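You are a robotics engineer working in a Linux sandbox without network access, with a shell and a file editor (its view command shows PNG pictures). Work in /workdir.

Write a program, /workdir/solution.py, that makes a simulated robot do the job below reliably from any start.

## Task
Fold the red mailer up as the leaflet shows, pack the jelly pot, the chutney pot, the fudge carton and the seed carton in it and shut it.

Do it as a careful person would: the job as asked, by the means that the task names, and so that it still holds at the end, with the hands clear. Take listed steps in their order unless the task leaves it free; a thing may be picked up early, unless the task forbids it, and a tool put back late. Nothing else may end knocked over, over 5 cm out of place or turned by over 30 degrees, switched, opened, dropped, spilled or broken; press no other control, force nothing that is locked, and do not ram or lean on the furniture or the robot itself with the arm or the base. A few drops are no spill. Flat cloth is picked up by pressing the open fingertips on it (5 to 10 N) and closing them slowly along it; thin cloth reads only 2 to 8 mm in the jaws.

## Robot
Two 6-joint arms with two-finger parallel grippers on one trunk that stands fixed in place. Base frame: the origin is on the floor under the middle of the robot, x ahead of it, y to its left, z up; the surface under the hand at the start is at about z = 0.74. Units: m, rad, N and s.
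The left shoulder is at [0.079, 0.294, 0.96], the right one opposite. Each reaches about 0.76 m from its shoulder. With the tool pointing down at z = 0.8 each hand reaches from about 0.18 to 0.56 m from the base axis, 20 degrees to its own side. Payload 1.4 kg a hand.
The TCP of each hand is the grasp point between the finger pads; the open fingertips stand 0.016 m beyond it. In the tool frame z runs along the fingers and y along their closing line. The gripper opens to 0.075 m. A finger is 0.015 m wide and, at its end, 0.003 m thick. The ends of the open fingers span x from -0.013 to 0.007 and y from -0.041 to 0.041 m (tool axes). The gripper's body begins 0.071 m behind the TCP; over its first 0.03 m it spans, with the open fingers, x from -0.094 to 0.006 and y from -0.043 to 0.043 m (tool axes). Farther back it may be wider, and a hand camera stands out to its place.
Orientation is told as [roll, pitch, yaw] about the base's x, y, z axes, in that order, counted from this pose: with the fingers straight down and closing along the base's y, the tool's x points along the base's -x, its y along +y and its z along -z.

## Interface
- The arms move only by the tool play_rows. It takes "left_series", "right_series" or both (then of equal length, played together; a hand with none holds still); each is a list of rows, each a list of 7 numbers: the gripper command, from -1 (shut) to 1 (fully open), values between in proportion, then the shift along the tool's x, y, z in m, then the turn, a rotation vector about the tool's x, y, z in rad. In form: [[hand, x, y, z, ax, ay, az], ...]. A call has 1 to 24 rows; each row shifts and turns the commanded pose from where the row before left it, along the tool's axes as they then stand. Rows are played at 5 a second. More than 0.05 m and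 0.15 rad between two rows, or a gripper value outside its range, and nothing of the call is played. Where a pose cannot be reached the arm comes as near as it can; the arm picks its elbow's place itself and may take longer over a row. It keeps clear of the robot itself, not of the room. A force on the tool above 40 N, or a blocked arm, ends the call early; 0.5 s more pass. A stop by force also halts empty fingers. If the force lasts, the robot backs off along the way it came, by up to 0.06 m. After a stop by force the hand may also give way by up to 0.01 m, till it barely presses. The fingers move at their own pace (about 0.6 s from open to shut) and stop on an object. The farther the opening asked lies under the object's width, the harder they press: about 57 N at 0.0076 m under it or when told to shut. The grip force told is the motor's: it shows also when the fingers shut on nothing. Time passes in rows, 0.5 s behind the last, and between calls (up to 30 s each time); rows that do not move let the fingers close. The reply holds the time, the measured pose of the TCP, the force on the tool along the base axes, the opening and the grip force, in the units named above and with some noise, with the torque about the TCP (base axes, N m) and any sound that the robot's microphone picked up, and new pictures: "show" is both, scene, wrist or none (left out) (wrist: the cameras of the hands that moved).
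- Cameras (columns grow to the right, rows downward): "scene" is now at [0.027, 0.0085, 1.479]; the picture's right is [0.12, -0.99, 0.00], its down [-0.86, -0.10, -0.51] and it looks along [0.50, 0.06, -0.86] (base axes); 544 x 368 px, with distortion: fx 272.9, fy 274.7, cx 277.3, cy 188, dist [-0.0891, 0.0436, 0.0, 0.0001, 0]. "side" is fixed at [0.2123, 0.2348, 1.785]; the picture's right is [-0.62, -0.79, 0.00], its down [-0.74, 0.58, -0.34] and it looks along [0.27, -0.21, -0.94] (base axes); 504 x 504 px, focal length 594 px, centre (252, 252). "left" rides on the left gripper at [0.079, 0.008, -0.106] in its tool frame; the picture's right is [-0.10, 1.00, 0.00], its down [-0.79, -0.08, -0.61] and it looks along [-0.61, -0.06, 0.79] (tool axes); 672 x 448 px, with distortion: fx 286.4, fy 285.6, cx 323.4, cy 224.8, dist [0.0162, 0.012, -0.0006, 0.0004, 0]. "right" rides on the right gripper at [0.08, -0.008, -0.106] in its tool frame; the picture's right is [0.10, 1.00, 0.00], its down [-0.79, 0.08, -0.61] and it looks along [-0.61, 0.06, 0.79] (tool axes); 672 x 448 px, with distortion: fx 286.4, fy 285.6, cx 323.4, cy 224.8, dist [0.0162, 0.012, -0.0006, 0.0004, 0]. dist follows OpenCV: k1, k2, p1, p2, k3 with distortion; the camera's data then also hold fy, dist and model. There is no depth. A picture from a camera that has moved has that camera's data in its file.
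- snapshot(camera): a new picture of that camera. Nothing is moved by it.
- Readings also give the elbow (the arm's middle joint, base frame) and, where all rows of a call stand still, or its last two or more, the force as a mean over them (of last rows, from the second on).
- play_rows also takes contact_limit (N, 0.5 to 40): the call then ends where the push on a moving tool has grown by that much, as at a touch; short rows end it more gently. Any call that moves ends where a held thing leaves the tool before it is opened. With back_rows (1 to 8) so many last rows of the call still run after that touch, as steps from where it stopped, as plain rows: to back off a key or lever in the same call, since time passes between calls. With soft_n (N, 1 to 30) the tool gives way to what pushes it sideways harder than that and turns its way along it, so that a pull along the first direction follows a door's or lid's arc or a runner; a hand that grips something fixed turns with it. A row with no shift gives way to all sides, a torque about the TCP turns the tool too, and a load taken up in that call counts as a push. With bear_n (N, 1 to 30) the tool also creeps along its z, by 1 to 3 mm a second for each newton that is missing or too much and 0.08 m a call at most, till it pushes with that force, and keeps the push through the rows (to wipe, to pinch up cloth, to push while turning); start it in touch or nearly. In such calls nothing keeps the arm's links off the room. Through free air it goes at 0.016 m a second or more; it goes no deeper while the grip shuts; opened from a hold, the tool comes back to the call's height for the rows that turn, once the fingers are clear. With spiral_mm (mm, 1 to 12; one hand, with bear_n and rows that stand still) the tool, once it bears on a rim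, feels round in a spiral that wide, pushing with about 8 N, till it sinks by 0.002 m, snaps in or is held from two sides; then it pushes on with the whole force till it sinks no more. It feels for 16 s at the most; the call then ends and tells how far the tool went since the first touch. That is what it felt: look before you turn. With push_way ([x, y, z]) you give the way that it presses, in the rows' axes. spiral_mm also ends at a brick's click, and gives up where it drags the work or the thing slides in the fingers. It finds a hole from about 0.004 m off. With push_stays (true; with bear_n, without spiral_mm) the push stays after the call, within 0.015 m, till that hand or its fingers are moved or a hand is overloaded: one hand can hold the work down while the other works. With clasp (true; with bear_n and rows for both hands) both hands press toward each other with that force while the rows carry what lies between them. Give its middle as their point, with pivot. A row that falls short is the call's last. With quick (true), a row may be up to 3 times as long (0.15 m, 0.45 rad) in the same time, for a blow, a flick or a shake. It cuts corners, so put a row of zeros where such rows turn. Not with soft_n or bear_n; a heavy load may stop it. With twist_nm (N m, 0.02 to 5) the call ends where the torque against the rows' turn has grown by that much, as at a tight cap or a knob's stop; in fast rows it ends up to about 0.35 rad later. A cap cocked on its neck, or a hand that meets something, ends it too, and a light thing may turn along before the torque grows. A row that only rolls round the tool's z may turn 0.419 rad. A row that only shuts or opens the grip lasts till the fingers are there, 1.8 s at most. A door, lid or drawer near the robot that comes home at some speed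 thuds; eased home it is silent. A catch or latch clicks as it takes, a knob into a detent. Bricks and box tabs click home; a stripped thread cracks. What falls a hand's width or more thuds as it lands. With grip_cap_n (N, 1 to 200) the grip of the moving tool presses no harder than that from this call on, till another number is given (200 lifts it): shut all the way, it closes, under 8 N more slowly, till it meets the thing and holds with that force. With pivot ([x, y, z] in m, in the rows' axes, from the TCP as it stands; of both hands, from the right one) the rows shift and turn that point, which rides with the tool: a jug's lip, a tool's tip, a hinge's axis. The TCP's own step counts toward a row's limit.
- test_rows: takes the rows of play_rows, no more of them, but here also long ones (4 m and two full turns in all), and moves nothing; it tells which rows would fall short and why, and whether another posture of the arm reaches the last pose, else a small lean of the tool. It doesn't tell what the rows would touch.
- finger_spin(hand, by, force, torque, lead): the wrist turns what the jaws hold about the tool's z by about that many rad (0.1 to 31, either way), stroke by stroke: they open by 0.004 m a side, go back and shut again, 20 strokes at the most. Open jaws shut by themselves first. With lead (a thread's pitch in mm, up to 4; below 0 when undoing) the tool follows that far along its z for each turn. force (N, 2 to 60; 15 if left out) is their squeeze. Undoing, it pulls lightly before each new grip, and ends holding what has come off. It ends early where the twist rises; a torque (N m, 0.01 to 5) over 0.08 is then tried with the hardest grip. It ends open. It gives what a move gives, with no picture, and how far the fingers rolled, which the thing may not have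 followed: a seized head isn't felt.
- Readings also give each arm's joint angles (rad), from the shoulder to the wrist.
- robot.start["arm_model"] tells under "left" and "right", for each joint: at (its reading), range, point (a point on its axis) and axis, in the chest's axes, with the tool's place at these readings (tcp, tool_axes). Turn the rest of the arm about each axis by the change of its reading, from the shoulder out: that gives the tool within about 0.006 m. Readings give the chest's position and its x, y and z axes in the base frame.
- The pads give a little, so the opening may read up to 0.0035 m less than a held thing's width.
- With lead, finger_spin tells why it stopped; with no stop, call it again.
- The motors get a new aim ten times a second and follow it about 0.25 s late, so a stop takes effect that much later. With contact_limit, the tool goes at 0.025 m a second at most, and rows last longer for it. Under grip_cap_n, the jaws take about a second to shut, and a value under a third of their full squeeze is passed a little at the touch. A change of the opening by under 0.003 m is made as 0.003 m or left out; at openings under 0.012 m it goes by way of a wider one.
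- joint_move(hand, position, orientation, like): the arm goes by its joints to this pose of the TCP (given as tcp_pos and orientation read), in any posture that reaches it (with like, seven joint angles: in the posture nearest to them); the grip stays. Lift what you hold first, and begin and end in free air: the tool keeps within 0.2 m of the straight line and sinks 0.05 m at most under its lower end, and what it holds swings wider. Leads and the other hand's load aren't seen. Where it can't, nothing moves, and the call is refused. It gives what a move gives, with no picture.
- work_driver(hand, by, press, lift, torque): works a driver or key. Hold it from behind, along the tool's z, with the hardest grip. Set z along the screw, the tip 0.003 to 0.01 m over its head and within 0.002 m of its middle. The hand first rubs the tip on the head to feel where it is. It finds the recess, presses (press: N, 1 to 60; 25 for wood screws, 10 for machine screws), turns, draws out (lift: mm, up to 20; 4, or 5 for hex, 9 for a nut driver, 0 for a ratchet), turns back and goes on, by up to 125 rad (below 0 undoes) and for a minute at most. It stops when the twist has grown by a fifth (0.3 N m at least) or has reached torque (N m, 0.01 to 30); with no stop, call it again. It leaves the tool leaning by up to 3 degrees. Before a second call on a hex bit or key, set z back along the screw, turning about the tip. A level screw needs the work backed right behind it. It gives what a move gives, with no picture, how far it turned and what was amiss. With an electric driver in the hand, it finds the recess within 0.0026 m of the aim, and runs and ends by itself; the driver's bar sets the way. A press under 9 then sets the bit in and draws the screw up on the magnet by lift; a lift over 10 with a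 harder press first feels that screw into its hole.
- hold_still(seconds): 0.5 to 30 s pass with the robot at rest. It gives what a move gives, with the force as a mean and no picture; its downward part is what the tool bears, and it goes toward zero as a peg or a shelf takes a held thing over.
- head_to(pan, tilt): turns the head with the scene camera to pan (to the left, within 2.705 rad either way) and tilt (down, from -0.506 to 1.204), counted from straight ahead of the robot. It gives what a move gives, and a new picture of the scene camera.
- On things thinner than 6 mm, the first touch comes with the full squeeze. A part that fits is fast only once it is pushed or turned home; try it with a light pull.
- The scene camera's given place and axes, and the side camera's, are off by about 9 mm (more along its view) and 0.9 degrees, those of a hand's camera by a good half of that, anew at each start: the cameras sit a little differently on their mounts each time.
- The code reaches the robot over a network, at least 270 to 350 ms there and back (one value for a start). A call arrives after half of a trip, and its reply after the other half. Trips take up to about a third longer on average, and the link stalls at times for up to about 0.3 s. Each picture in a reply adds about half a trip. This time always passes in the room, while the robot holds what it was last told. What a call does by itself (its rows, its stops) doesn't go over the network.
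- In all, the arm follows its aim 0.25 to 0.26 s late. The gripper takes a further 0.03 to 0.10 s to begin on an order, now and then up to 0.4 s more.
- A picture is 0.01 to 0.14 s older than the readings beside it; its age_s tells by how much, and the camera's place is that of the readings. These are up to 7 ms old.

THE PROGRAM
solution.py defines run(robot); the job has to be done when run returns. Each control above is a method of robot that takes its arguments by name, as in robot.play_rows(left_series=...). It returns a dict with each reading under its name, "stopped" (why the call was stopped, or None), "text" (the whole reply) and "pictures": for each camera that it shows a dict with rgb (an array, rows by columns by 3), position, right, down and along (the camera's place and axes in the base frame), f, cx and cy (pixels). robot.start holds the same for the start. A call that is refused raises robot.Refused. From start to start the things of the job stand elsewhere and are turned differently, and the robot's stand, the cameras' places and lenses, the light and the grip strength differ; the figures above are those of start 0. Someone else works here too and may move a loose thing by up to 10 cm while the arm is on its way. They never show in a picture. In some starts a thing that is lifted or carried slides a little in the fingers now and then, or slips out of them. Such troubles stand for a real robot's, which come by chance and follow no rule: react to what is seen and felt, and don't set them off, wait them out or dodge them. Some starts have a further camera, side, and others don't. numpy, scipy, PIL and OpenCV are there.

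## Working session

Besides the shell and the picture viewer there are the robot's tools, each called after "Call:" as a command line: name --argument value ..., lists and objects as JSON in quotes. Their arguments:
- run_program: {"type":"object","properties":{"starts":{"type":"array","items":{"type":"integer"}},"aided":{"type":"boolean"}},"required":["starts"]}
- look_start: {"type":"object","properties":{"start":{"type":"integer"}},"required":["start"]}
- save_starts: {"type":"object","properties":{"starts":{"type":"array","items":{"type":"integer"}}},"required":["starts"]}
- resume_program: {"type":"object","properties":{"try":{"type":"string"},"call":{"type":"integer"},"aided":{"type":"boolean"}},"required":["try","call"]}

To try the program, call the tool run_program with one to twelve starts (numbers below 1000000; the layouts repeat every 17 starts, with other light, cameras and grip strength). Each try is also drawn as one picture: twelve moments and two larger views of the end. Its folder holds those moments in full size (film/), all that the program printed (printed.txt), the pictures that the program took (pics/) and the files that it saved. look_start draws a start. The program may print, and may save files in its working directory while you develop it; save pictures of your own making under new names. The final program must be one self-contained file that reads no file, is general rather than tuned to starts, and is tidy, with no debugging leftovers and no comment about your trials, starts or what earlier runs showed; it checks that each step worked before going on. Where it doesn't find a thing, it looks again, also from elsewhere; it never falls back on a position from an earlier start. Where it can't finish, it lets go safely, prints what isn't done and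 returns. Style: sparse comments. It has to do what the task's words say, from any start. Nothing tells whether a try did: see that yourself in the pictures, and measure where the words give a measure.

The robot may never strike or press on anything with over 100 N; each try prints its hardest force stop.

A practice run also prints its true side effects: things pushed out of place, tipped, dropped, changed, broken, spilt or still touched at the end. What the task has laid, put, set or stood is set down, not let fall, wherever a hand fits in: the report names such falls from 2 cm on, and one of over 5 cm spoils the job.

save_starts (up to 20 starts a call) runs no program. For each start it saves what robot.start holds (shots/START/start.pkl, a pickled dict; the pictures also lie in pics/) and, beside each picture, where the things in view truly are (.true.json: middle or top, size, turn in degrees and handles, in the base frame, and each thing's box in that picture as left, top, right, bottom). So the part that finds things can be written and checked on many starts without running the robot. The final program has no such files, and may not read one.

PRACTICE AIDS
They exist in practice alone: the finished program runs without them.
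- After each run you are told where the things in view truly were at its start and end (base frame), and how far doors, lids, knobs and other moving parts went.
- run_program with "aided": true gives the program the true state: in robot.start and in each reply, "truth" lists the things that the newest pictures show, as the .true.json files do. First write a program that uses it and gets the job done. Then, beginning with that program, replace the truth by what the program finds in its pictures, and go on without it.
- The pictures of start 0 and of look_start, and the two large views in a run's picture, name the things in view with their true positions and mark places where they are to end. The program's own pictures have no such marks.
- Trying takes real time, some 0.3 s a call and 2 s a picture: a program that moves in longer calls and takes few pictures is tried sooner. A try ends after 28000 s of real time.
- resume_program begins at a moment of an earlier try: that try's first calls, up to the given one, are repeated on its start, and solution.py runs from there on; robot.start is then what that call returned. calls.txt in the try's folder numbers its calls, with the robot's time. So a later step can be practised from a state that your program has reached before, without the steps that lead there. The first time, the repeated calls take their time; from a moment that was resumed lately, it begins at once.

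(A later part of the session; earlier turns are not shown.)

```bash
cd /workdir && cat src/track.py
```

```text
def hand_hulls(p, R, gap):
    """Convex pieces that cover a gripper with its camera."""
    out = []
    for s in (-1, 1):
        rings = [[(x, s * (gap / 2 + y), z) for x in xs for y in (0, thick)] for xs, thick, z in
                 (((.006, -.005), .003, .016), ((.006, -.028), .008, -.008), ((.006, -.075), .028, -.06))]
        out += [rings[0] + rings[1], rings[1] + rings[2]]
    wide = max(.045, gap / 2 + .028)
    for xs, ys, zs in (((-.1, .008), (-wide, wide), (-.092, -.056)), ((-.075, -.013), (-.031, .031), (-.2, -.09)),
                       ((.07, .105), (-.022, .022), (-.135, -.1)), ((-.02, .08), (-.012, .012), (-.14, -.118))):
        out.append([(x, y, z) for x in xs for y in ys for z in zs])
    return [p + np.array(h) @ R.T for h in out]


def arm_hulls(hand, q):
    links = fk(hand, q, True)[2]
    ball = np.array([(x, y, z) for x in (-1, 0, 1) for y in (-1, 0, 1) for z in (-1, 0, 1) if x or y or z], float)
    ball /= np.linalg.norm(ball, axis=1, keepdims=True)
    return [np.r_[links[i][0] + ball * r, links[i + 1][0] + ball * r] for i, r in ((1, .06), (2, .065), (3, .058))]


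def redness(c):
    return np.log((c[..., 0] + 6) / (c[..., 1] + 6))


class View:
    """A picture, with its camera's true place p and axes R."""

    def __init__(self, name, pic, arms):
        self.name, self.rgb = name, np.asarray(pic['rgb'])
        self.img = cv2.GaussianBlur(self.rgb.astype(np.float32), (0, 0), .6)
        self.h, self.w = self.rgb.shape[:2]
        self.f = vec(pic['f'], pic.get('fy', pic['f']))
        self.c = vec(pic['cx'], pic['cy']) - .5
        self.k = np.array(pic.get('dist', np.zeros(5)), float)
        self.arms = {h: (arms.joints(h), arms.opening(h)) for h in SIDE}
        p, R = np.array(pic['position'], float), Rot.from_matrix(np.c_[pic['right'], pic['down'], pic['along']]).as_matrix()
        o, A = arms.reading(name) if name in SIDE else (0, np.eye(3))
        self.told = A.T @ (p - o), A.T @ R
        self.refresh()

    def mount(self, off):
        p, R = self.told
        return p + R @ off[:3], R @ rotv(off[3:6])

    def camera(self, off):
        p, R = self.mount(off)
        o, A = fk(self.name, self.arms[self.name][0], off=off) if self.name in SIDE else (0, np.eye(3))
        return o + A @ p, A @ R

    def refresh(self):
        """Places the camera, and marks as blind what the robot hides."""
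        self.p, self.R = self.camera(OFF[self.name])
        mask = np.zeros((self.h, self.w), np.uint8)
        for hand, (q, gap) in self.arms.items():
            hulls = hand_hulls(*fk(hand, q), gap)
            for hull in hulls[:5] if hand == self.name else hulls + arm_hulls(hand, q):
                Q = (hull - self.p) @ self.R
                if (Q[:, 2] > .02).sum() > 2:
                    px = np.clip(self.pixels(Q[Q[:, 2] > .02]), -3000, 3000)
                    cv2.fillConvexPoly(mask, cv2.convexHull(px.astype(np.int32)), 1)
        self.blind = cv2.dilate(mask, np.ones((9, 9), np.uint8))

    def pixels(self, Q):
        xy = Q[..., :2] / np.maximum(Q[..., 2:], 1e-3)
        r2 = np.minimum((xy ** 2).sum(-1, keepdims=True), 3.)
        k1, k2, p1, p2, k3 = self.k
        tang = 2 * xy * (xy @ vec(p2, p1))[..., None] + r2 * vec(p2, p1)
        return (xy * (1 + r2 * (k1 + r2 * (k2 + r2 * k3))) + tang) * self.f + self.c

    def project(self, P):
        return self.pixels((P - self.p) @ self.R)

    def sample(self, px, img=None):
        grid = px.astype(np.float32).reshape(len(px), -1, 2)
        img = self.img if img is None else img
        out = cv2.remap(img, grid, None, cv2.INTER_LINEAR, borderMode=cv2.BORDER_CONSTANT, borderValue=(1, 1, 1))
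        return out.reshape(px.shape[:-1] + img.shape[2:])

    def sees(self, px):
        return self.sample(px, self.blind) == 0


def visible_edges(view, m, panels):
    """The edge points that the view shows: panel, place on the blank, pixel, normal, pixels between points,
    and whether more card lies behind."""
    F, eye, bend = frames(m.ang), m.local(view.p), np.r_[0, [m.ang[n] for n in NAMES[1:]]][EDGE_HINGE]
    k = np.flatnonzero(panels[EDGE_PANEL] & ((EDGE_HINGE == 0) | (np.abs(bend) > 25)))
    panel, out = EDGE_PANEL[k], EDGE_OUT[k]
    up = np.array([(F[n][0].T @ (eye - F[n][1]))[2] > CARD / 2 for n in NAMES])[panel]
    flat = EDGE_AT[k] + CARD * np.outer(up, UP) + out * (.0024 * (.5 - up) * sd(bend[k]))[:, None]
    P, beyond, further = [place(F, panel, flat + d) for d in (0, .001 * out, .004 * np.cross(UP, out))]
    px = view.project(m.world(P))
    across, along = view.project(m.world(beyond)) - px, view.project(m.world(further)) - px
    size = np.linalg.norm(along, axis=1) + 1e-9
    n = along[:, ::-1] * (1, -1) / size[:, None]
    width = (n * across).sum(1)
    ok = np.flatnonzero(view.sees(px) & (np.abs(width) > .03 * size) & ((m.world(P) - view.p) @ view.R[:, 2] > .04))
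    hit = first_hit(F, eye, beyond[ok], panel[ok])
    ok, backed = ok[hit > .999], np.isfinite(hit[hit > .999])
    return panel[ok], flat[ok], px[ok], (n * np.sign(width)[:, None])[ok], size[ok], backed


def match_edges(view, m, reach, panels):
    """Looks across each visible edge for the end of the red or, with card behind it, for a step in the shade."""
    panel, flat, px, n, size, backed = visible_edges(view, m, panels)
    if not len(panel):
        return None
    s = np.arange(-reach - 4, reach + 4.1, .5)
    col = view.sample(px[:, None] + s[:, None] * n[:, None])
    red, shade = np.cumsum([np.clip((redness(col) - RED) / .25 + .5, 0, 1), np.log(col[..., 0] + 6)], 2)
    i = np.arange(8, len(s) - 8)
    within = (red[:, i - 1] - red[:, i - 7]) / 6
    step = np.abs(shade[:, i + 4] - shade[:, i] - shade[:, i - 1] + shade[:, i - 5]) / 4
    score = within - (red[:, i + 3] - red[:, i]) / 3
    score = np.maximum(score, backed[:, None] * within * .9 * np.tanh(step / .2))
    near = score * np.exp(-.25 * (s[i] / max(reach, 3)) ** 2)
    k, best = np.arange(len(panel)), near.argmax(1)
    j = i[best]
    a, b = col[k, j - 5], col[k, j + 4]
    mix = ((col[k[:, None], j[:, None] + np.arange(-5, 5)] - b[:, None]) * (a - b)[:, None]).sum(2)
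    mix = np.clip(mix / (((a - b) ** 2).sum(1)[:, None] + 1e-6), 0, 1)
    found = px + (s[j] - 2.75 + .5 * mix.sum(1))[:, None] * n
    good = (score[k, best] > .5) & view.sees(found + 3 * n)
    close = (score * np.exp(-.5 * (s[i] / np.clip(size / 2, 1.2, 5)[:, None]) ** 2)).max(1)
    support = (close - .4 - .6 * (1 - within.max(1))) @ np.minimum(size / 4, 1)
    return dict(panel=panel[good], flat=flat[good], px=found[good], n=n[good], tried=panel, support=support)


def support(m, views, panels):
    """How well the pictures bear out the edges of these panels."""
    matches = [match_edges(v, m, 3 if v.name == 'scene' else 8, panels) for v in views]
    return sum(e['support'] for e in matches if e)


ALL = carried_by(['base'])
RED = .6
SURE = .5
APEX = vec(.006, .0012, .016)
OFF_SD = np.r_[.007, .007, .009, np.radians([.6, .6, .6, .7, .5, .6, 2, 2, 2.3]), .007, .005, .003, np.radians([.15, .15, .1])]
JITTER_SD = np.r_[[.0008] * 3, np.radians([.16] * 3)]


def fingertips(views):
    """The pixels of a hand's two open fingertips: the tops of what stays grey in all its pictures."""
    view, out = views[0], []
    warm = np.mean([v.img[..., 0] - .6 * v.img[..., 2] for v in views], 0)
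    for guess in view.pixels((open_tips(view) - view.told[0]) @ view.told[1]):
        corner = guess.astype(int) - (55, 60)
        crop = warm[corner[1]:corner[1] + 130, corner[0]:corner[0] + 110]
        level = np.percentile(crop, (4, 70)).mean()
        fine = cv2.resize(crop, None, fx=4, fy=4, interpolation=cv2.INTER_CUBIC) < level
        parts = cv2.connectedComponents(fine.astype(np.uint8))[1]
        body = parts == np.bincount(parts[-8:][fine[-8:]], minlength=2).argmax()
        top = np.argmax(body.sum(1) >= 8)
        if top < 8 or not 8 < body[top + 24:top + 25].sum() < 80:
            return None
        out.append(corner + (vec(np.nonzero(body[top:top + 12])[1].mean() + .5, top) / 4 - .5))
    return np.array(out)


def open_tips(view):
    return np.array([APEX * (1, s, 1) + (0, s * view.arms[view.name][1] / 2, 0) for s in (-1, 1)])


def fit(m, views, free, reaches=(14, 8, 4, 3), tips=None, panels=ALL):
    """Fits the mailer's free values (name: how far each may be off) to its edges in the views.
    With tips, each hand's fingertip pixels, it also fits OFF."""
    cameras = [] if tips is None else sorted({v.name for v in views})
    n, k = len(free), len(free) + 18 * len(cameras)
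    sd = np.r_[list(free.values()), np.tile(OFF_SD, len(cameras)), np.tile(JITTER_SD, len(views))]
    x, eye = np.zeros(len(sd)), np.eye(len(sd))
    at = {name: np.arange(18) + n + 18 * i for i, name in enumerate(cameras)}
    for name in cameras:
        x[at[name]] = OFF[name]

    def mailer(x):
        return m.moved(**dict(zip(free, x)))

    def aim(i, x):
        v, y = views[i], x[k + 6 * i:k + 6 * i + 6]
        p, R = v.camera(x[at[v.name]] if cameras else OFF[v.name])
        return p + R @ (y[:3] - np.cross(y[3:], (0, 0, .14))), R @ rotv(y[3:])

    def miss(v, e, P, p, R):
        return ((v.pixels((P - p) @ R) - e['px']) * e['n']).sum(1)

    def tip_miss(v, x):
        p, R = v.mount(x[at[v.name]])
        return (v.pixels((open_tips(v) - p) @ R) - tips[v.name]).ravel()

    for reach in reaches:
        for i, v in enumerate(views):
            if cameras:
                OFF[v.name][:] = x[at[v.name]]
                v.refresh()
            v.p, v.R = aim(i, x)
            v.edges = match_edges(v, mailer(x), reach, panels)
        for scale in (reach / 2, reach / 4, max(reach / 8, .6)):
            H, g = np.diag(1 / sd ** 2), x / sd ** 2
            shapes = [(s, frames(s.ang)) for s in [mailer(x)] + [mailer(x + eye[j] * sd[j] * 1e-3) for j in range(n)]]
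            for i, v in enumerate(views):
                if v.edges and len(v.edges['px']):
                    e, own = v.edges, np.r_[at.get(v.name, []), k + 6 * i + np.arange(6)].astype(int)
                    P, *others = [s.world(place(F, e['panel'], e['flat'])) for s, F in shapes]
                    here = aim(i, x)
                    r = e['miss'] = miss(v, e, P, *here)
                    J = [miss(v, e, Q, *here) for Q in others] + [miss(v, e, P, *aim(i, x + eye[j] * sd[j] * 1e-3)) for j in own]
                    own = np.r_[np.arange(n), own]
                    J = (np.array(J) - r).T / (sd[own] * 1e-3)
                    w = 1 / (1 + (r / scale) ** 2) ** 2 / max(2 * scale, 2.5) ** 2
                    H[np.ix_(own, own)] += J.T @ (J * w[:, None])
                    g[own] += J.T @ (r * w)
            for name in tips or ():
                v, own = next(v for v in views if v.name == name), at[name]
                r = tip_miss(v, x)
                J = (np.array([tip_miss(v, x + eye[j] * sd[j] * 1e-3) for j in own]) - r).T / (sd[own] * 1e-3)
                H[np.ix_(own, own)] += J.T @ J / 1.2 ** 2
                g[own] += J.T @ r / 1.2 ** 2
            x = x - np.linalg.solve(H, g)
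    for name in cameras:
        OFF[name][:] = x[at[name]]
    out = mailer(x)
    out.spread = dict(zip(free, np.sqrt(np.diag(np.linalg.inv(H)))))
    out.hits, out.tried = np.zeros(len(NAMES)), np.zeros(len(NAMES))
    for i, v in enumerate(views):
        v.jitter = x[k + 6 * i:k + 6 * i + 6]  #D
        if v.edges and len(v.edges['px']):
            out.hits += np.bincount(v.edges['panel'][np.abs(v.edges['miss']) < 1.5], minlength=len(NAMES))
            out.tried += np.bincount(v.edges['tried'], minlength=len(NAMES))
    out.share = out.hits.sum() / max(out.tried.sum(), 100)
    return out


def top_view(view, xs, ys, z):
    """The picture laid on a level, rows along x and columns along y, and where it shows that level."""
    px = view.project(np.stack(np.broadcast_arrays(xs[:, None], ys, z), -1))
    return view.sample(px), view.sees(px)


def find_blank(view, cell=.005):
    xs, ys = np.arange(-.1, .95, cell), np.arange(-.65, .65, cell)
    colour, seen = top_view(view, xs, ys, TABLE + CARD)
    red = (np.where(redness(colour) > RED, 1, -1) * seen).astype(np.float32)
    best, half = (0, None), int(.32 / cell)
    for yaw in range(-180, 180, 4):
        shape = np.zeros((2 * half + 1,) * 2, np.uint8)
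        for *_, poly in PANELS.values():
            cv2.fillPoly(shape, [np.round((poly @ rz(yaw)[:2, :2].T)[:, ::-1] / cell + half).astype(np.int32)], 1)
        weights = 2. * shape - cv2.dilate(shape, np.ones((9, 9), np.uint8))
        _, score, _, (j, i) = cv2.minMaxLoc(cv2.matchTemplate(red, weights.astype(np.float32), cv2.TM_CCORR))
        if score / np.abs(weights).sum() > best[0]:
            best = score / np.abs(weights).sum(), Mailer((xs[i + half], ys[j + half], TABLE), yaw)
    return best[1] if best[0] > .45 else None


def adjust(m, views, before, expected, known):
    """Seeks the hinges that were worked on between where they stood and where they should stand, then fits all."""
    moved = carried_by(expected)
    if expected:
        m = max((m.moved(**{n: f * (before[n] - a) for n, a in expected.items()}) for f in np.arange(0, 1.01, .1)),
                key=lambda m: support(m, views, moved))
    for name in [name for name in expected if 'top' not in name]:
        panels, low, high = carried_by([name]), *sorted((before[name], expected[name]))
        turns = np.arange(low - 15, high + 20, 2 if panels.sum() > 3 else 4) - m.ang[name]
        m = max((m.moved(**{name: t}) for t in turns),
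                key=lambda m: support(m, views, panels) - 3 * np.tanh(abs(m.ang[name] - expected[name]) / 35))
    free = {name: 5 if name in expected or abs(a) > 3 else .7 for name, a in m.ang.items()
            if name in expected or name not in known}
    m = fit(m, views, dict(x=.01, y=.01, yaw=3, **free), (9, 5, 3))
    m.support = support(m, views, ALL)
    return m


def track(m, views, guesses, known):
    """The mailer as the views show it, from how it was and from guesses of what its hinges stand at now.
    It is sought all round if it isn't about where it was."""
    def placed(angles, shift=(), loose=1):
        moved = carried_by(angles)
        guess = Mailer(m.o, m.yaw, {**m.ang, **angles}).moved(*shift)
        return fit(guess, views[:1], dict(x=.01 * loose, y=.01 * loose, yaw=4 * loose), (12, 8, 4)[loose == 1:],
                   panels=ALL if moved.sum() > 8 else ~moved)

    found = [adjust(placed(angles), views, m.ang, angles, known) for angles in guesses]
    grid = np.arange(-.09, .1, .03)
    for turns, enough in (((0,), SURE), ((-40, -20, 20, 40), .35)):
        for angles in guesses if max(f.share for f in found) < enough else ():
            others = [placed(angles, (x, y, turn), 3) for x in grid for y in grid for turn in turns]
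            others.sort(key=lambda o: -support(o, views[:1], ALL))
            others = [o for k, o in enumerate(others) if all(np.linalg.norm(o.o - p.o) > .006 for p in others[:k])]
            found += [adjust(o, views, m.ang, angles, known) for o in others[:3]]
    return max(found, key=lambda f: f.support - 150 * np.linalg.norm(f.o - m.o))
```

Call:
run_program --starts '[200,201,202,203,204,205,206,207,208,209]'

```text
start 200: the program ran to its end; ended at 1356 s after 734 calls; force stops 0; side effects: none; picture: runs/069_start200/film.png
truly, at the start (base frame, m): red mailer middle [0.439, -0.123, 0.741], turned -133.0 degrees; jelly pot middle [0.378, 0.131, 0.756], turned 4.0 degrees; red mailer inside top [0.442, -0.126, 0.743], turned -133.0 degrees; chutney pot middle [0.608, 0.267, 0.756], turned -154.0 degrees; fudge carton middle [0.437, -0.521, 0.75], turned -129.0 degrees; seed carton middle [0.508, -0.425, 0.749], turned 116.0 degrees; red mailer right wall top middle [0.327, -0.245, 0.741], turned to 0.0 degrees (shut 90.0, open 0.0); red mailer right outer wall middle [0.349, -0.221, 0.741], turned to -0.0 degrees (shut 90.0, open 0.0); red mailer right inner wall middle [0.306, -0.268, 0.741], turned to 0.0 degrees (shut 90.0, open 0.0); red mailer right back ear middle [0.417, -0.275, 0.741], turned to 0.0 degrees (shut 90.0, open 0.0); red mailer right front ear middle [0.29, -0.157, 0.741], turned to -0.0 degrees (shut 90.0, open 0.0); red mailer back wall middle [0.504, -0.183, 0.741], turned to -0.0 degrees (shut 90.0, open 0.0); red mailer right lid wing middle [0.491, -0.326, 0.741], turned to 0.0 degrees (shut 90.0, open 0.0); red mailer front wall middle [0.375, -0.064, 0.741], turned to 0.0 degrees (shut 90.0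, open 0.0); red mailer lid middle [0.567, -0.242, 0.741], turned to -0.0 degrees (shut 90.0, open 0.0); red mailer left outer wall middle [0.529, -0.026, 0.741], turned to -0.0 degrees (shut 90.0, open 0.0)
truly, at the end (base frame, m): red mailer middle [0.393, -0.012, 0.741], turned -86.0 degrees; jelly pot middle [0.42, 0.036, 0.759], turned 36.0 degrees; red mailer inside top [0.397, -0.011, 0.743], turned -86.0 degrees; chutney pot middle [0.362, 0.035, 0.759], turned -146.0 degrees; fudge carton middle [0.403, -0.065, 0.753], turned 3.0 degrees; seed carton middle [0.397, -0.015, 0.752], turned -178.0 degrees
truly, parts that move: red mailer right wall top turns from 90 (shut) to 0 (open) degrees: 0 at the start, 0 to 98.9 on the way, 89.5 at the end; red mailer right outer wall turns from 90 (shut) to 0 (open) degrees: -0 at the start, -0 to 90 on the way, 89.5 at the end; red mailer right inner wall turns from 90 (shut) to 0 (open) degrees: 0 at the start, 0 to 108.7 on the way, 89.8 at the end; red mailer right back ear turns from 90 (shut) to 0 (open) degrees: 0 at the start, -6.2 to 149.1 on the way, 89.5 at the end; red mailer right front ear turns from 90 (shut) to 0 (open) degrees: -0 at the start, -26.1 to 165.5 on the way, 89.5 at the end; red mailer back wall turns from 90 (shut) to 0 (open) degrees: -0 at the start, -0.1 to 138.7 on the way, 91.3 at the end; red mailer right lid wing turns from 90 (shut) to 0 (open) degrees: 0 at the start, 0 to 163.5 on the way, 96.4 at the end; red mailer front wall turns from 90 (shut) to 0 (open) degrees: 0 at the start, 0 to 145.7 on the way, 89.2 at the end
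The mailer is folded, packed and shut.

start 201: the program ran to its end; ended at 1220 s after 664 calls; force stops 0; side effects: none; picture: runs/069_start201/film.png
truly, at the start (base frame, m): red mailer middle [0.342, 0.012, 0.741], turned -85.0 degrees; jelly pot middle [0.488, 0.517, 0.756], turned -53.0 degrees; red mailer inside top [0.346, 0.012, 0.743], turned -85.0 degrees; chutney pot middle [0.26, 0.367, 0.756], turned 62.0 degrees; fudge carton middle [0.232, -0.222, 0.75], turned 9.0 degrees; seed carton middle [0.521, -0.237, 0.749], turned 57.0 degrees; red mailer front wall middle [0.254, 0.004, 0.741], turned to 0.0 degrees (shut 90.0, open 0.0); red mailer right front ear middle [0.266, -0.121, 0.741], turned to -0.0 degrees (shut 90.0, open 0.0); red mailer right outer wall middle [0.353, -0.12, 0.741], turned to -0.0 degrees (shut 90.0, open 0.0); red mailer right wall top middle [0.356, -0.153, 0.741], turned to 0.0 degrees (shut 90.0, open 0.0); red mailer left inner wall middle [0.325, 0.208, 0.741], turned to 0.0 degrees (shut 90.0, open 0.0); red mailer right inner wall middle [0.359, -0.184, 0.741], turned to 0.0 degrees (shut 90.0, open 0.0); red mailer left wall top middle [0.327, 0.176, 0.741], turned to 0.0 degrees (shut 90.0, open 0.0); red mailer left outer wall middle [0.33, 0.144, 0.741], turned to -0.0 degrees (shut 90.0, open 0.0); red mailer back wall middle [0.43, 0.019, 0.741], turned to -0.0 degrees (shut 90.0, open 0.0); red mailer right back ear middle [0.439, -0.106, 0.741], turned to 0.0 degrees (shut 90.0, open 0.0)
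truly, at the end (base frame, m): red mailer middle [0.423, 0.001, 0.741], turned -83.0 degrees; jelly pot middle [0.44, 0.05, 0.759], turned -73.0 degrees; red mailer inside top [0.426, 0.001, 0.743], turned -83.0 degrees; chutney pot middle [0.391, 0.048, 0.759], turned 38.0 degrees; fudge carton middle [0.431, -0.05, 0.753], turned 9.0 degrees; seed carton middle [0.425, -0.002, 0.752], turned 7.0 degrees; dolly peg middle [0.281, -0.916, 0.748], turned -92.0 degrees
truly, parts that move: red mailer front wall turns from 90 (shut) to 0 (open) degrees: 0 at the start, 0 to 139.2 on the way, 89.6 at the end; red mailer right front ear turns from 90 (shut) to 0 (open) degrees: -0 at the start, -9.3 to 167.7 on the way, 89.5 at the end; red mailer right outer wall turns from 90 (shut) to 0 (open) degrees: -0 at the start, -0 to 90 on the way, 89.6 at the end; red mailer right wall top turns from 90 (shut) to 0 (open) degrees: 0 at the start, -0.1 to 98.5 on the way, 81 at the end; red mailer left inner wall turns from 90 (shut) to 0 (open) degrees: 0 at the start, 0 to 108.9 on the way, 90.6 at the end; red mailer right inner wall turns from 90 (shut) to 0 (open) degrees: 0 at the start, 0 to 109.4 on the way, 98.2 at the end; red mailer left wall top turns from 90 (shut) to 0 (open) degrees: 0 at the start, -0.1 to 90.8 on the way, 88.7 at the end; red mailer left outer wall turns from 90 (shut) to 0 (open) degrees: -0 at the start, -0 to 90.4 on the way, 89.5 at the end
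Trying again: out of reach
Trying again: out of reach
Trying again: out of reach
Stopped: the fold "wingR" does not stay. Not done: fold the wings and the tuck flap; shut the lid.

start 202: the program ran to its end; ended at 989 s after 530 calls; force stops 1, the hardest at 46 N; side effects: none; picture: runs/069_start202/film.png
truly, at the start (base frame, m): red mailer middle [0.394, -0.038, 0.741], turned -124.0 degrees; jelly pot middle [0.569, 0.276, 0.756], turned -89.0 degrees; red mailer inside top [0.398, -0.041, 0.743], turned -124.0 degrees; chutney pot middle [0.314, 0.293, 0.756], turned -172.0 degrees; fudge carton middle [0.368, -0.449, 0.75], turned 143.0 degrees; seed carton middle [0.373, -0.29, 0.749], turned -180.0 degrees; red mailer right inner wall middle [0.284, -0.201, 0.741], turned to 0.0 degrees (shut 90.0, open 0.0); red mailer right wall top middle [0.302, -0.175, 0.741], turned to 0.0 degrees (shut 90.0, open 0.0); red mailer right back ear middle [0.395, -0.191, 0.741], turned to 0.0 degrees (shut 90.0, open 0.0); red mailer right outer wall middle [0.32, -0.148, 0.741], turned to -0.0 degrees (shut 90.0, open 0.0); red mailer front wall middle [0.322, 0.011, 0.741], turned to 0.0 degrees (shut 90.0, open 0.0); red mailer left front ear middle [0.393, 0.115, 0.741], turned to -0.0 degrees (shut 90.0, open 0.0); red mailer right lid wing middle [0.476, -0.231, 0.741], turned to 0.0 degrees (shut 90.0, open 0.0); red mailer right front ear middle [0.252, -0.094, 0.741], turned to -0.0 degrees (shut 90.0, open 0.0); red mailer left outer wall middle [0.469, 0.071, 0.741], turned to -0.0 degrees (shut 90.0, open 0.0); red mailer left wall top middle [0.487, 0.098, 0.741], turned to 0.0 degrees (shut 90.0, open 0.0)
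truly, at the end (base frame, m): red mailer middle [0.388, -0.034, 0.741], turned -72.0 degrees; jelly pot middle [0.519, 0.458, 0.756], turned -69.0 degrees; red mailer inside top [0.392, -0.033, 0.743], turned -72.0 degrees; chutney pot middle [0.391, 0.46, 0.756], turned -145.0 degrees; fudge carton middle [0.368, -0.449, 0.75], turned 143.0 degrees; seed carton middle [0.494, -0.445, 0.749], turned 162.0 degrees; red mailer right inner wall middle [0.45, -0.221, 0.742], turned to 0.3 degrees (shut 90.0, open 0.0)
truly, parts that move: red mailer right inner wall turns from 90 (shut) to 0 (open) degrees: 0 at the start, -0.1 to 0.5 on the way, 0.3 at the end; red mailer right wall top turns from 90 (shut) to 0 (open) degrees: 0 at the start, -0.3 to 0.8 on the way, 0.7 at the end; red mailer right back ear turns from 90 (shut) to 0 (open) degrees: 0 at the start, -6.5 to 149.7 on the way, 88.3 at the end; red mailer right outer wall turns from 90 (shut) to 0 (open) degrees: -0 at the start, -0 to 3.1 on the way, 0 at the end; red mailer front wall turns from 90 (shut) to 0 (open) degrees: 0 at the start, 0 to 147.4 on the way, 88.1 at the end; red mailer left front ear turns from 90 (shut) to 0 (open) degrees: -0 at the start, -30.2 to 165.6 on the way, 98.2 at the end; red mailer right lid wing turns from 90 (shut) to 0 (open) degrees: 0 at the start, 0 to 0.2 on the way, 0.1 at the end; red mailer right front ear turns from 90 (shut) to 0 (open) degrees: -0 at the start, -30.2 to 169.2 on the way, 97 at the end
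Trying again: the left hand finds no free way
Stopped: a side wall does not lock. Not done: fold the side walls; pack the goods; fold the wings and the tuck flap; shut the lid.

start 203: the program ran to its end; ended at 1447 s after 768 calls; force stops 0; side effects: none; picture: runs/069_start203/film.png
truly, at the start (base frame, m): red mailer middle [0.3, -0.002, 0.741], turned -103.0 degrees; jelly pot middle [0.243, 0.371, 0.756], turned -172.0 degrees; red mailer inside top [0.304, -0.003, 0.743], turned -103.0 degrees; chutney pot middle [0.375, 0.451, 0.756], turned -66.0 degrees; fudge carton middle [0.273, -0.36, 0.75], turned 88.0 degrees; seed carton middle [0.381, -0.274, 0.749], turned 69.0 degrees; red mailer right back ear middle [0.357, -0.144, 0.741], turned to 0.0 degrees (shut 90.0, open 0.0); red mailer right outer wall middle [0.271, -0.131, 0.741], turned to -0.0 degrees (shut 90.0, open 0.0); red mailer right wall top middle [0.263, -0.163, 0.741], turned to 0.0 degrees (shut 90.0, open 0.0); red mailer back wall middle [0.386, -0.021, 0.741], turned to -0.0 degrees (shut 90.0, open 0.0); red mailer right inner wall middle [0.256, -0.194, 0.741], turned to 0.0 degrees (shut 90.0, open 0.0); red mailer right front ear middle [0.187, -0.106, 0.741], turned to -0.0 degrees (shut 90.0, open 0.0); red mailer right lid wing middle [0.446, -0.151, 0.741], turned to 0.0 degrees (shut 90.0, open 0.0); red mailer left outer wall middle [0.329, 0.127, 0.741], turned to -0.0 degrees (shut 90.0, open 0.0); red mailer left wall top middle [0.336, 0.159, 0.741], turned to 0.0 degrees (shut 90.0, open 0.0); red mailer left front ear middle [0.243, 0.14, 0.741], turned to -0.0 degrees (shut 90.0, open 0.0)
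truly, at the end (base frame, m): red mailer middle [0.418, 0.011, 0.741], turned -88.0 degrees; jelly pot middle [0.441, 0.059, 0.759], turned 149.0 degrees; red mailer inside top [0.422, 0.011, 0.743], turned -88.0 degrees; chutney pot middle [0.394, 0.058, 0.759], turned -90.0 degrees; dolly peg middle [0.281, -0.916, 0.748], turned -92.0 degrees
truly, parts that move: red mailer right back ear turns from 90 (shut) to 0 (open) degrees: 0 at the start, -6.8 to 150.5 on the way, 89.5 at the end; red mailer right outer wall turns from 90 (shut) to 0 (open) degrees: -0 at the start, -0 to 90.4 on the way, 89.6 at the end; red mailer right wall top turns from 90 (shut) to 0 (open) degrees: 0 at the start, 0 to 99.2 on the way, 81.9 at the end; red mailer back wall turns from 90 (shut) to 0 (open) degrees: -0 at the start, -0.1 to 139.2 on the way, 91.2 at the end; red mailer right inner wall turns from 90 (shut) to 0 (open) degrees: 0 at the start, 0 to 108.4 on the way, 97.3 at the end; red mailer right front ear turns from 90 (shut) to 0 (open) degrees: -0 at the start, -26.8 to 166.1 on the way, 89.5 at the end; red mailer right lid wing turns from 90 (shut) to 0 (open) degrees: 0 at the start, 0 to 168.8 on the way, 99.4 at the end; red mailer left outer wall turns from 90 (shut) to 0 (open) degrees: -0 at the start, -0 to 90.4 on the way, 89.5 at the end
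Trying again: the jelly pot is no longer where it was
The mailer is folded, packed and shut.

start 204: the program ran to its end; ended at 1398 s after 763 calls; force stops 0; side effects: none; picture: runs/069_start204/film.png
truly, at the start (base frame, m): red mailer middle [0.458, 0.014, 0.741], turned 86.0 degrees; jelly pot middle [0.567, 0.356, 0.756], turned -75.0 degrees; red mailer inside top [0.454, 0.014, 0.743], turned 86.0 degrees; chutney pot middle [0.376, 0.307, 0.756], turned 141.0 degrees; fudge carton middle [0.553, -0.221, 0.75], turned -166.0 degrees; seed carton middle [0.343, -0.291, 0.749], turned -130.0 degrees; red mailer right lid wing middle [0.291, 0.14, 0.741], turned to 0.0 degrees (shut 90.0, open 0.0); red mailer left lid wing middle [0.274, -0.086, 0.741], turned to 0.0 degrees (shut 90.0, open 0.0); red mailer left back ear middle [0.361, -0.105, 0.741], turned to 0.0 degrees (shut 90.0, open 0.0); red mailer right back ear middle [0.381, 0.146, 0.741], turned to 0.0 degrees (shut 90.0, open 0.0); red mailer lid middle [0.284, 0.027, 0.741], turned to -0.0 degrees (shut 90.0, open 0.0); red mailer back wall middle [0.37, 0.02, 0.741], turned to -0.0 degrees (shut 90.0, open 0.0); red mailer left outer wall middle [0.447, -0.118, 0.741], turned to -0.0 degrees (shut 90.0, open 0.0); red mailer tuck flap middle [0.201, 0.033, 0.741], turned to -0.0 degrees (shut 90.0, open 0.0); red mailer left wall top middle [0.445, -0.151, 0.741], turned to 0.0 degrees (shut 90.0, open 0.0); red mailer left inner wall middle [0.442, -0.182, 0.741], turned to 0.0 degrees (shut 90.0, open 0.0)
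truly, at the end (base frame, m): red mailer middle [0.393, -0.016, 0.741], turned -83.0 degrees; jelly pot middle [0.414, 0.035, 0.759], turned -74.0 degrees; red mailer inside top [0.396, -0.015, 0.743], turned -83.0 degrees; chutney pot middle [0.369, 0.033, 0.759], turned 154.0 degrees; fudge carton middle [0.4, -0.067, 0.753], turned -173.0 degrees; seed carton middle [0.397, -0.018, 0.752], turned -173.0 degrees
truly, parts that move: red mailer right lid wing turns from 90 (shut) to 0 (open) degrees: 0 at the start, 0 to 164.8 on the way, 96.5 at the end; red mailer left lid wing turns from 90 (shut) to 0 (open) degrees: 0 at the start, 0 to 162.6 on the way, 95.9 at the end; red mailer left back ear turns from 90 (shut) to 0 (open) degrees: 0 at the start, -6.8 to 151.2 on the way, 89.5 at the end; red mailer right back ear turns from 90 (shut) to 0 (open) degrees: 0 at the start, -6.8 to 151.1 on the way, 89.5 at the end; red mailer lid turns from 90 (shut) to 0 (open) degrees: -0 at the start, -38.5 to 91.1 on the way, 91.1 at the end; red mailer back wall turns from 90 (shut) to 0 (open) degrees: -0 at the start, -0 to 139.1 on the way, 91.2 at the end; red mailer left outer wall turns from 90 (shut) to 0 (open) degrees: -0 at the start, -0 to 90.3 on the way, 89.6 at the end; red mailer tuck flap turns from 90 (shut) to 0 (open) degrees: -0 at the start, -2.6 to 131.2 on the way, 88.5 at the end
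The mailer is folded, packed and shut.

start 205: the program ran to its end; ended at 1441 s after 775 calls; force stops 0; side effects: none; picture: runs/069_start205/film.png
truly, at the start (base frame, m): red mailer middle [0.372, 0.095, 0.741], turned -82.0 degrees; jelly pot middle [0.335, 0.402, 0.756], turned 21.0 degrees; red mailer inside top [0.375, 0.096, 0.743], turned -82.0 degrees; chutney pot middle [0.583, 0.347, 0.756], turned 109.0 degrees; fudge carton middle [0.352, -0.206, 0.75], turned -67.0 degrees; seed carton middle [0.467, -0.273, 0.749], turned -97.0 degrees; red mailer right front ear middle [0.304, -0.042, 0.741], turned to -0.0 degrees (shut 90.0, open 0.0); red mailer right inner wall middle [0.4, -0.099, 0.741], turned to 0.0 degrees (shut 90.0, open 0.0); red mailer right wall top middle [0.395, -0.068, 0.741], turned to 0.0 degrees (shut 90.0, open 0.0); red mailer right outer wall middle [0.391, -0.036, 0.741], turned to -0.0 degrees (shut 90.0, open 0.0); red mailer right back ear middle [0.476, -0.017, 0.741], turned to 0.0 degrees (shut 90.0, open 0.0); red mailer left front ear middle [0.267, 0.207, 0.741], turned to -0.0 degrees (shut 90.0, open 0.0); red mailer front wall middle [0.285, 0.082, 0.741], turned to 0.0 degrees (shut 90.0, open 0.0); red mailer left outer wall middle [0.352, 0.226, 0.741], turned to -0.0 degrees (shut 90.0, open 0.0); red mailer left wall top middle [0.348, 0.258, 0.741], turned to 0.0 degrees (shut 90.0, open 0.0); red mailer left inner wall middle [0.343, 0.29, 0.741], turned to 0.0 degrees (shut 90.0, open 0.0)
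truly, at the end (base frame, m): red mailer middle [0.396, -0.005, 0.741], turned -86.0 degrees; jelly pot middle [0.419, 0.044, 0.759], turned -16.0 degrees; red mailer inside top [0.4, -0.005, 0.743], turned -86.0 degrees; chutney pot middle [0.367, 0.044, 0.759], turned 111.0 degrees; fudge carton middle [0.402, -0.055, 0.753], turned 4.0 degrees; seed carton middle [0.393, -0.008, 0.752], turned -175.0 degrees
truly, parts that move: red mailer right front ear turns from 90 (shut) to 0 (open) degrees: -0 at the start, -27.8 to 165.4 on the way, 89.5 at the end; red mailer right inner wall turns from 90 (shut) to 0 (open) degrees: 0 at the start, 0 to 108.2 on the way, 93.6 at the end; red mailer right wall top turns from 90 (shut) to 0 (open) degrees: 0 at the start, 0 to 98.9 on the way, 85.7 at the end; red mailer right outer wall turns from 90 (shut) to 0 (open) degrees: -0 at the start, -0 to 90.4 on the way, 89.5 at the end; red mailer right back ear turns from 90 (shut) to 0 (open) degrees: 0 at the start, -7.4 to 151.3 on the way, 89.5 at the end; red mailer left front ear turns from 90 (shut) to 0 (open) degrees: -0 at the start, -27.8 to 168.6 on the way, 89.5 at the end; red mailer front wall turns from 90 (shut) to 0 (open) degrees: 0 at the start, 0 to 146.2 on the way, 89.1 at the end; red mailer left outer wall turns from 90 (shut) to 0 (open) degrees: -0 at the start, -0 to 90.4 on the way, 89.6 at the end
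Trying again: the jelly pot is no longer where it was
The mailer is folded, packed and shut.

start 206: the program ran to its end; ended at 1328 s after 742 calls; force stops 0; side effects: none; picture: runs/069_start206/film.png
truly, at the start (base frame, m): red mailer middle [0.421, 0.091, 0.741], turned -121.0 degrees; jelly pot middle [0.417, 0.463, 0.756], turned -19.0 degrees; red mailer inside top [0.424, 0.089, 0.743], turned -121.0 degrees; chutney pot middle [0.453, 0.342, 0.756], turned 159.0 degrees; fudge carton middle [0.355, -0.297, 0.75], turned 103.0 degrees; seed carton middle [0.461, -0.35, 0.749], turned 33.0 degrees; red mailer right inner wall middle [0.319, -0.077, 0.741], turned to 0.0 degrees (shut 90.0, open 0.0); red mailer right wall top middle [0.335, -0.05, 0.741], turned to 0.0 degrees (shut 90.0, open 0.0); red mailer right outer wall middle [0.352, -0.023, 0.741], turned to -0.0 degrees (shut 90.0, open 0.0); red mailer front wall middle [0.345, 0.136, 0.741], turned to 0.0 degrees (shut 90.0, open 0.0); red mailer left front ear middle [0.411, 0.244, 0.741], turned to -0.0 degrees (shut 90.0, open 0.0); red mailer right back ear middle [0.43, -0.062, 0.741], turned to 0.0 degrees (shut 90.0, open 0.0); red mailer right front ear middle [0.281, 0.028, 0.741], turned to -0.0 degrees (shut 90.0, open 0.0); red mailer left outer wall middle [0.489, 0.204, 0.741], turned to -0.0 degrees (shut 90.0, open 0.0); red mailer left wall top middle [0.506, 0.232, 0.741], turned to 0.0 degrees (shut 90.0, open 0.0); red mailer right lid wing middle [0.512, -0.097, 0.741], turned to 0.0 degrees (shut 90.0, open 0.0)
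truly, at the end (base frame, m): red mailer middle [0.409, 0.003, 0.741], turned -87.0 degrees; jelly pot middle [0.436, 0.051, 0.759], turned -41.0 degrees; red mailer inside top [0.413, 0.003, 0.743], turned -87.0 degrees; chutney pot middle [0.391, 0.057, 0.759], turned 142.0 degrees; fudge carton middle [0.411, -0.05, 0.753], turned -176.0 degrees; seed carton middle [0.408, 0.002, 0.752], turned 3.0 degrees
truly, parts that move: red mailer right inner wall turns from 90 (shut) to 0 (open) degrees: 0 at the start, 0 to 108.4 on the way, 86.4 at the end; red mailer right wall top turns from 90 (shut) to 0 (open) degrees: 0 at the start, 0 to 98.9 on the way, 92.8 at the end; red mailer right outer wall turns from 90 (shut) to 0 (open) degrees: -0 at the start, -0 to 90.2 on the way, 89.5 at the end; red mailer front wall turns from 90 (shut) to 0 (open) degrees: 0 at the start, 0 to 147.3 on the way, 89.3 at the end; red mailer left front ear turns from 90 (shut) to 0 (open) degrees: -0 at the start, -29.8 to 163.9 on the way, 89.5 at the end; red mailer right back ear turns from 90 (shut) to 0 (open) degrees: 0 at the start, -8.1 to 150.6 on the way, 89.5 at the end; red mailer right front ear turns from 90 (shut) to 0 (open) degrees: -0 at the start, -29.8 to 169.8 on the way, 89.6 at the end; red mailer left outer wall turns from 90 (shut) to 0 (open) degrees: -0 at the start, -0 to 90.4 on the way, 89.6 at the end
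Trying again: the chutney pot is no longer where it was
The mailer is folded, packed and shut.

start 207: the program ran to its end; ended at 1398 s after 781 calls; force stops 0; side effects: none; picture: runs/069_start207/film.png
truly, at the start (base frame, m): red mailer middle [0.35, -0.067, 0.741], turned 8.0 degrees; jelly pot middle [0.228, 0.238, 0.756], turned -139.0 degrees; red mailer inside top [0.35, -0.063, 0.743], turned 8.0 degrees; chutney pot middle [0.332, 0.264, 0.756], turned 80.0 degrees; fudge carton middle [0.351, -0.333, 0.75], turned -131.0 degrees; seed carton middle [0.438, -0.341, 0.749], turned -140.0 degrees; red mailer front wall middle [0.363, -0.154, 0.741], turned to 0.0 degrees (shut 90.0, open 0.0); red mailer left front ear middle [0.238, -0.17, 0.741], turned to -0.0 degrees (shut 90.0, open 0.0); red mailer left outer wall middle [0.219, -0.086, 0.741], turned to -0.0 degrees (shut 90.0, open 0.0); red mailer right front ear middle [0.487, -0.135, 0.741], turned to -0.0 degrees (shut 90.0, open 0.0); red mailer left lid wing middle [0.213, 0.091, 0.741], turned to 0.0 degrees (shut 90.0, open 0.0); red mailer left wall top middle [0.187, -0.09, 0.741], turned to -0.0 degrees (shut 90.0, open 0.0); red mailer lid middle [0.325, 0.106, 0.741], turned to -0.0 degrees (shut 90.0, open 0.0); red mailer left back ear middle [0.213, 0.001, 0.741], turned to 0.0 degrees (shut 90.0, open 0.0); red mailer back wall middle [0.338, 0.02, 0.741], turned to -0.0 degrees (shut 90.0, open 0.0); red mailer tuck flap middle [0.314, 0.188, 0.741], turned to -0.0 degrees (shut 90.0, open 0.0)
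truly, at the end (base frame, m): red mailer middle [0.418, 0.01, 0.741], turned -86.0 degrees; jelly pot middle [0.446, 0.058, 0.759], turned -169.0 degrees; red mailer inside top [0.422, 0.011, 0.743], turned -86.0 degrees; chutney pot middle [0.393, 0.059, 0.759], turned 88.0 degrees; fudge carton middle [0.422, -0.043, 0.753], turned -177.0 degrees
truly, parts that move: red mailer front wall turns from 90 (shut) to 0 (open) degrees: 0 at the start, 0 to 145.6 on the way, 89.3 at the end; red mailer left front ear turns from 90 (shut) to 0 (open) degrees: -0 at the start, -25.8 to 166.5 on the way, 89.5 at the end; red mailer left outer wall turns from 90 (shut) to 0 (open) degrees: -0 at the start, -0 to 90.4 on the way, 89.5 at the end; red mailer right front ear turns from 90 (shut) to 0 (open) degrees: -0 at the start, -25.8 to 165.3 on the way, 89.5 at the end; red mailer left lid wing turns from 90 (shut) to 0 (open) degrees: 0 at the start, 0 to 168.2 on the way, 98.3 at the end; red mailer left wall top turns from 90 (shut) to 0 (open) degrees: -0 at the start, -0 to 99 on the way, 89 at the end; red mailer lid turns from 90 (shut) to 0 (open) degrees: -0 at the start, -34.2 to 91.2 on the way, 91.2 at the end; red mailer left back ear turns from 90 (shut) to 0 (open) degrees: 0 at the start, -9.5 to 150.2 on the way, 89.5 at the end
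Trying again: the seed carton is no longer where it was
Trying again: stopped in row 1 (left hand): the held thing left the tool
The mailer is folded, packed and shut.

start 208: the program ran to its end; ended at 1345 s after 760 calls; force stops 0; side effects: none; picture: runs/069_start208/film.png
truly, at the start (base frame, m): red mailer middle [0.489, 0.062, 0.741], turned -40.0 degrees; jelly pot middle [0.388, 0.514, 0.756], turned -126.0 degrees; red mailer inside top [0.492, 0.065, 0.743], turned -40.0 degrees; chutney pot middle [0.501, 0.368, 0.756], turned -58.0 degrees; fudge carton middle [0.686, -0.193, 0.75], turned 161.0 degrees; seed carton middle [0.458, -0.266, 0.749], turned 65.0 degrees; red mailer left inner wall middle [0.338, 0.188, 0.741], turned to 0.0 degrees (shut 90.0, open 0.0); red mailer left wall top middle [0.363, 0.168, 0.741], turned to 0.0 degrees (shut 90.0, open 0.0); red mailer left front ear middle [0.337, 0.076, 0.741], turned to -0.0 degrees (shut 90.0, open 0.0); red mailer left outer wall middle [0.388, 0.147, 0.741], turned to -0.0 degrees (shut 90.0, open 0.0); red mailer front wall middle [0.432, -0.006, 0.741], turned to 0.0 degrees (shut 90.0, open 0.0); red mailer left back ear middle [0.448, 0.209, 0.741], turned to 0.0 degrees (shut 90.0, open 0.0); red mailer right front ear middle [0.53, -0.086, 0.741], turned to -0.0 degrees (shut 90.0, open 0.0); red mailer left lid wing middle [0.515, 0.269, 0.741], turned to 0.0 degrees (shut 90.0, open 0.0); red mailer back wall middle [0.546, 0.129, 0.741], turned to -0.0 degrees (shut 90.0, open 0.0); red mailer right outer wall middle [0.59, -0.024, 0.741], turned to -0.0 degrees (shut 90.0, open 0.0)
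truly, at the end (base frame, m): red mailer middle [0.381, -0.003, 0.741], turned -86.0 degrees; jelly pot middle [0.403, 0.046, 0.759], turned -153.0 degrees; chutney pot middle [0.359, 0.045, 0.759], turned -58.0 degrees; fudge carton middle [0.387, -0.056, 0.753], turned -179.0 degrees; seed carton middle [0.382, -0.007, 0.752], turned 4.0 degrees
truly, parts that move: red mailer left inner wall turns from 90 (shut) to 0 (open) degrees: 0 at the start, 0 to 108.9 on the way, 96.4 at the end; red mailer left wall top turns from 90 (shut) to 0 (open) degrees: 0 at the start, 0 to 99 on the way, 82.8 at the end; red mailer left front ear turns from 90 (shut) to 0 (open) degrees: -0 at the start, -24.7 to 164.3 on the way, 89.5 at the end; red mailer left outer wall turns from 90 (shut) to 0 (open) degrees: -0 at the start, -0.5 to 90.4 on the way, 89.6 at the end; red mailer front wall turns from 90 (shut) to 0 (open) degrees: 0 at the start, 0 to 145.2 on the way, 89.2 at the end; red mailer left back ear turns from 90 (shut) to 0 (open) degrees: 0 at the start, -8.3 to 150.2 on the way, 89.5 at the end; red mailer right front ear turns from 90 (shut) to 0 (open) degrees: -0 at the start, -24.7 to 169.7 on the way, 89.5 at the end; red mailer left lid wing turns from 90 (shut) to 0 (open) degrees: 0 at the start, 0 to 161.3 on the way, 95.2 at the end
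The mailer is folded, packed and shut.

start 209: the program ran to its end; ended at 1365 s after 734 calls; force stops 0; side effects: none; picture: runs/069_start209/film.png
truly, at the start (base frame, m): red mailer middle [0.462, -0.146, 0.741], turned -68.0 degrees; jelly pot middle [0.492, 0.144, 0.756], turned 25.0 degrees; red mailer inside top [0.466, -0.144, 0.743], turned -68.0 degrees; chutney pot middle [0.449, 0.257, 0.756], turned 133.0 degrees; fudge carton middle [0.631, -0.511, 0.75], turned 178.0 degrees; seed carton middle [0.49, -0.484, 0.749], turned 171.0 degrees; red mailer right front ear middle [0.43, -0.295, 0.741], turned to -0.0 degrees (shut 90.0, open 0.0); red mailer left inner wall middle [0.388, 0.037, 0.741], turned to 0.0 degrees (shut 90.0, open 0.0); red mailer right inner wall middle [0.537, -0.328, 0.741], turned to 0.0 degrees (shut 90.0, open 0.0)
truly, at the end (base frame, m): red mailer middle [0.394, -0.012, 0.741], turned -87.0 degrees; jelly pot middle [0.415, 0.035, 0.759], turned 47.0 degrees; red mailer inside top [0.398, -0.012, 0.743], turned -87.0 degrees; chutney pot middle [0.371, 0.037, 0.759], turned 142.0 degrees; fudge carton middle [0.403, -0.062, 0.753], turned -176.0 degrees; seed carton middle [0.397, -0.014, 0.752], turned -177.0 degrees
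truly, parts that move: red mailer right front ear turns from 90 (shut) to 0 (open) degrees: -0 at the start, -25 to 165.2 on the way, 89.5 at the end; red mailer left inner wall turns from 90 (shut) to 0 (open) degrees: 0 at the start, 0 to 108.6 on the way, 87.3 at the end; red mailer right inner wall turns from 90 (shut) to 0 (open) degrees: 0 at the start, 0 to 109.2 on the way, 98.2 at the end; red mailer right wall top turns from 90 (shut) to 0 (open) degrees: 0 at the start, 0 to 98.7 on the way, 81 at the end; red mailer right outer wall turns from 90 (shut) to 0 (open) degrees: -0 at the start, -0 to 89.9 on the way, 89.6 at the end; red mailer front wall turns from 90 (shut) to 0 (open) degrees: 0 at the start, 0 to 145.3 on the way, 89.2 at the end; red mailer left wall top turns from 90 (shut) to 0 (open) degrees: 0 at the start, 0 to 98.3 on the way, 92 at the end; red mailer left outer wall turns from 90 (shut) to 0 (open) degrees: -0 at the start, -0.1 to 90.4 on the way, 89.5 at the end
The mailer is folded, packed and shut.
```

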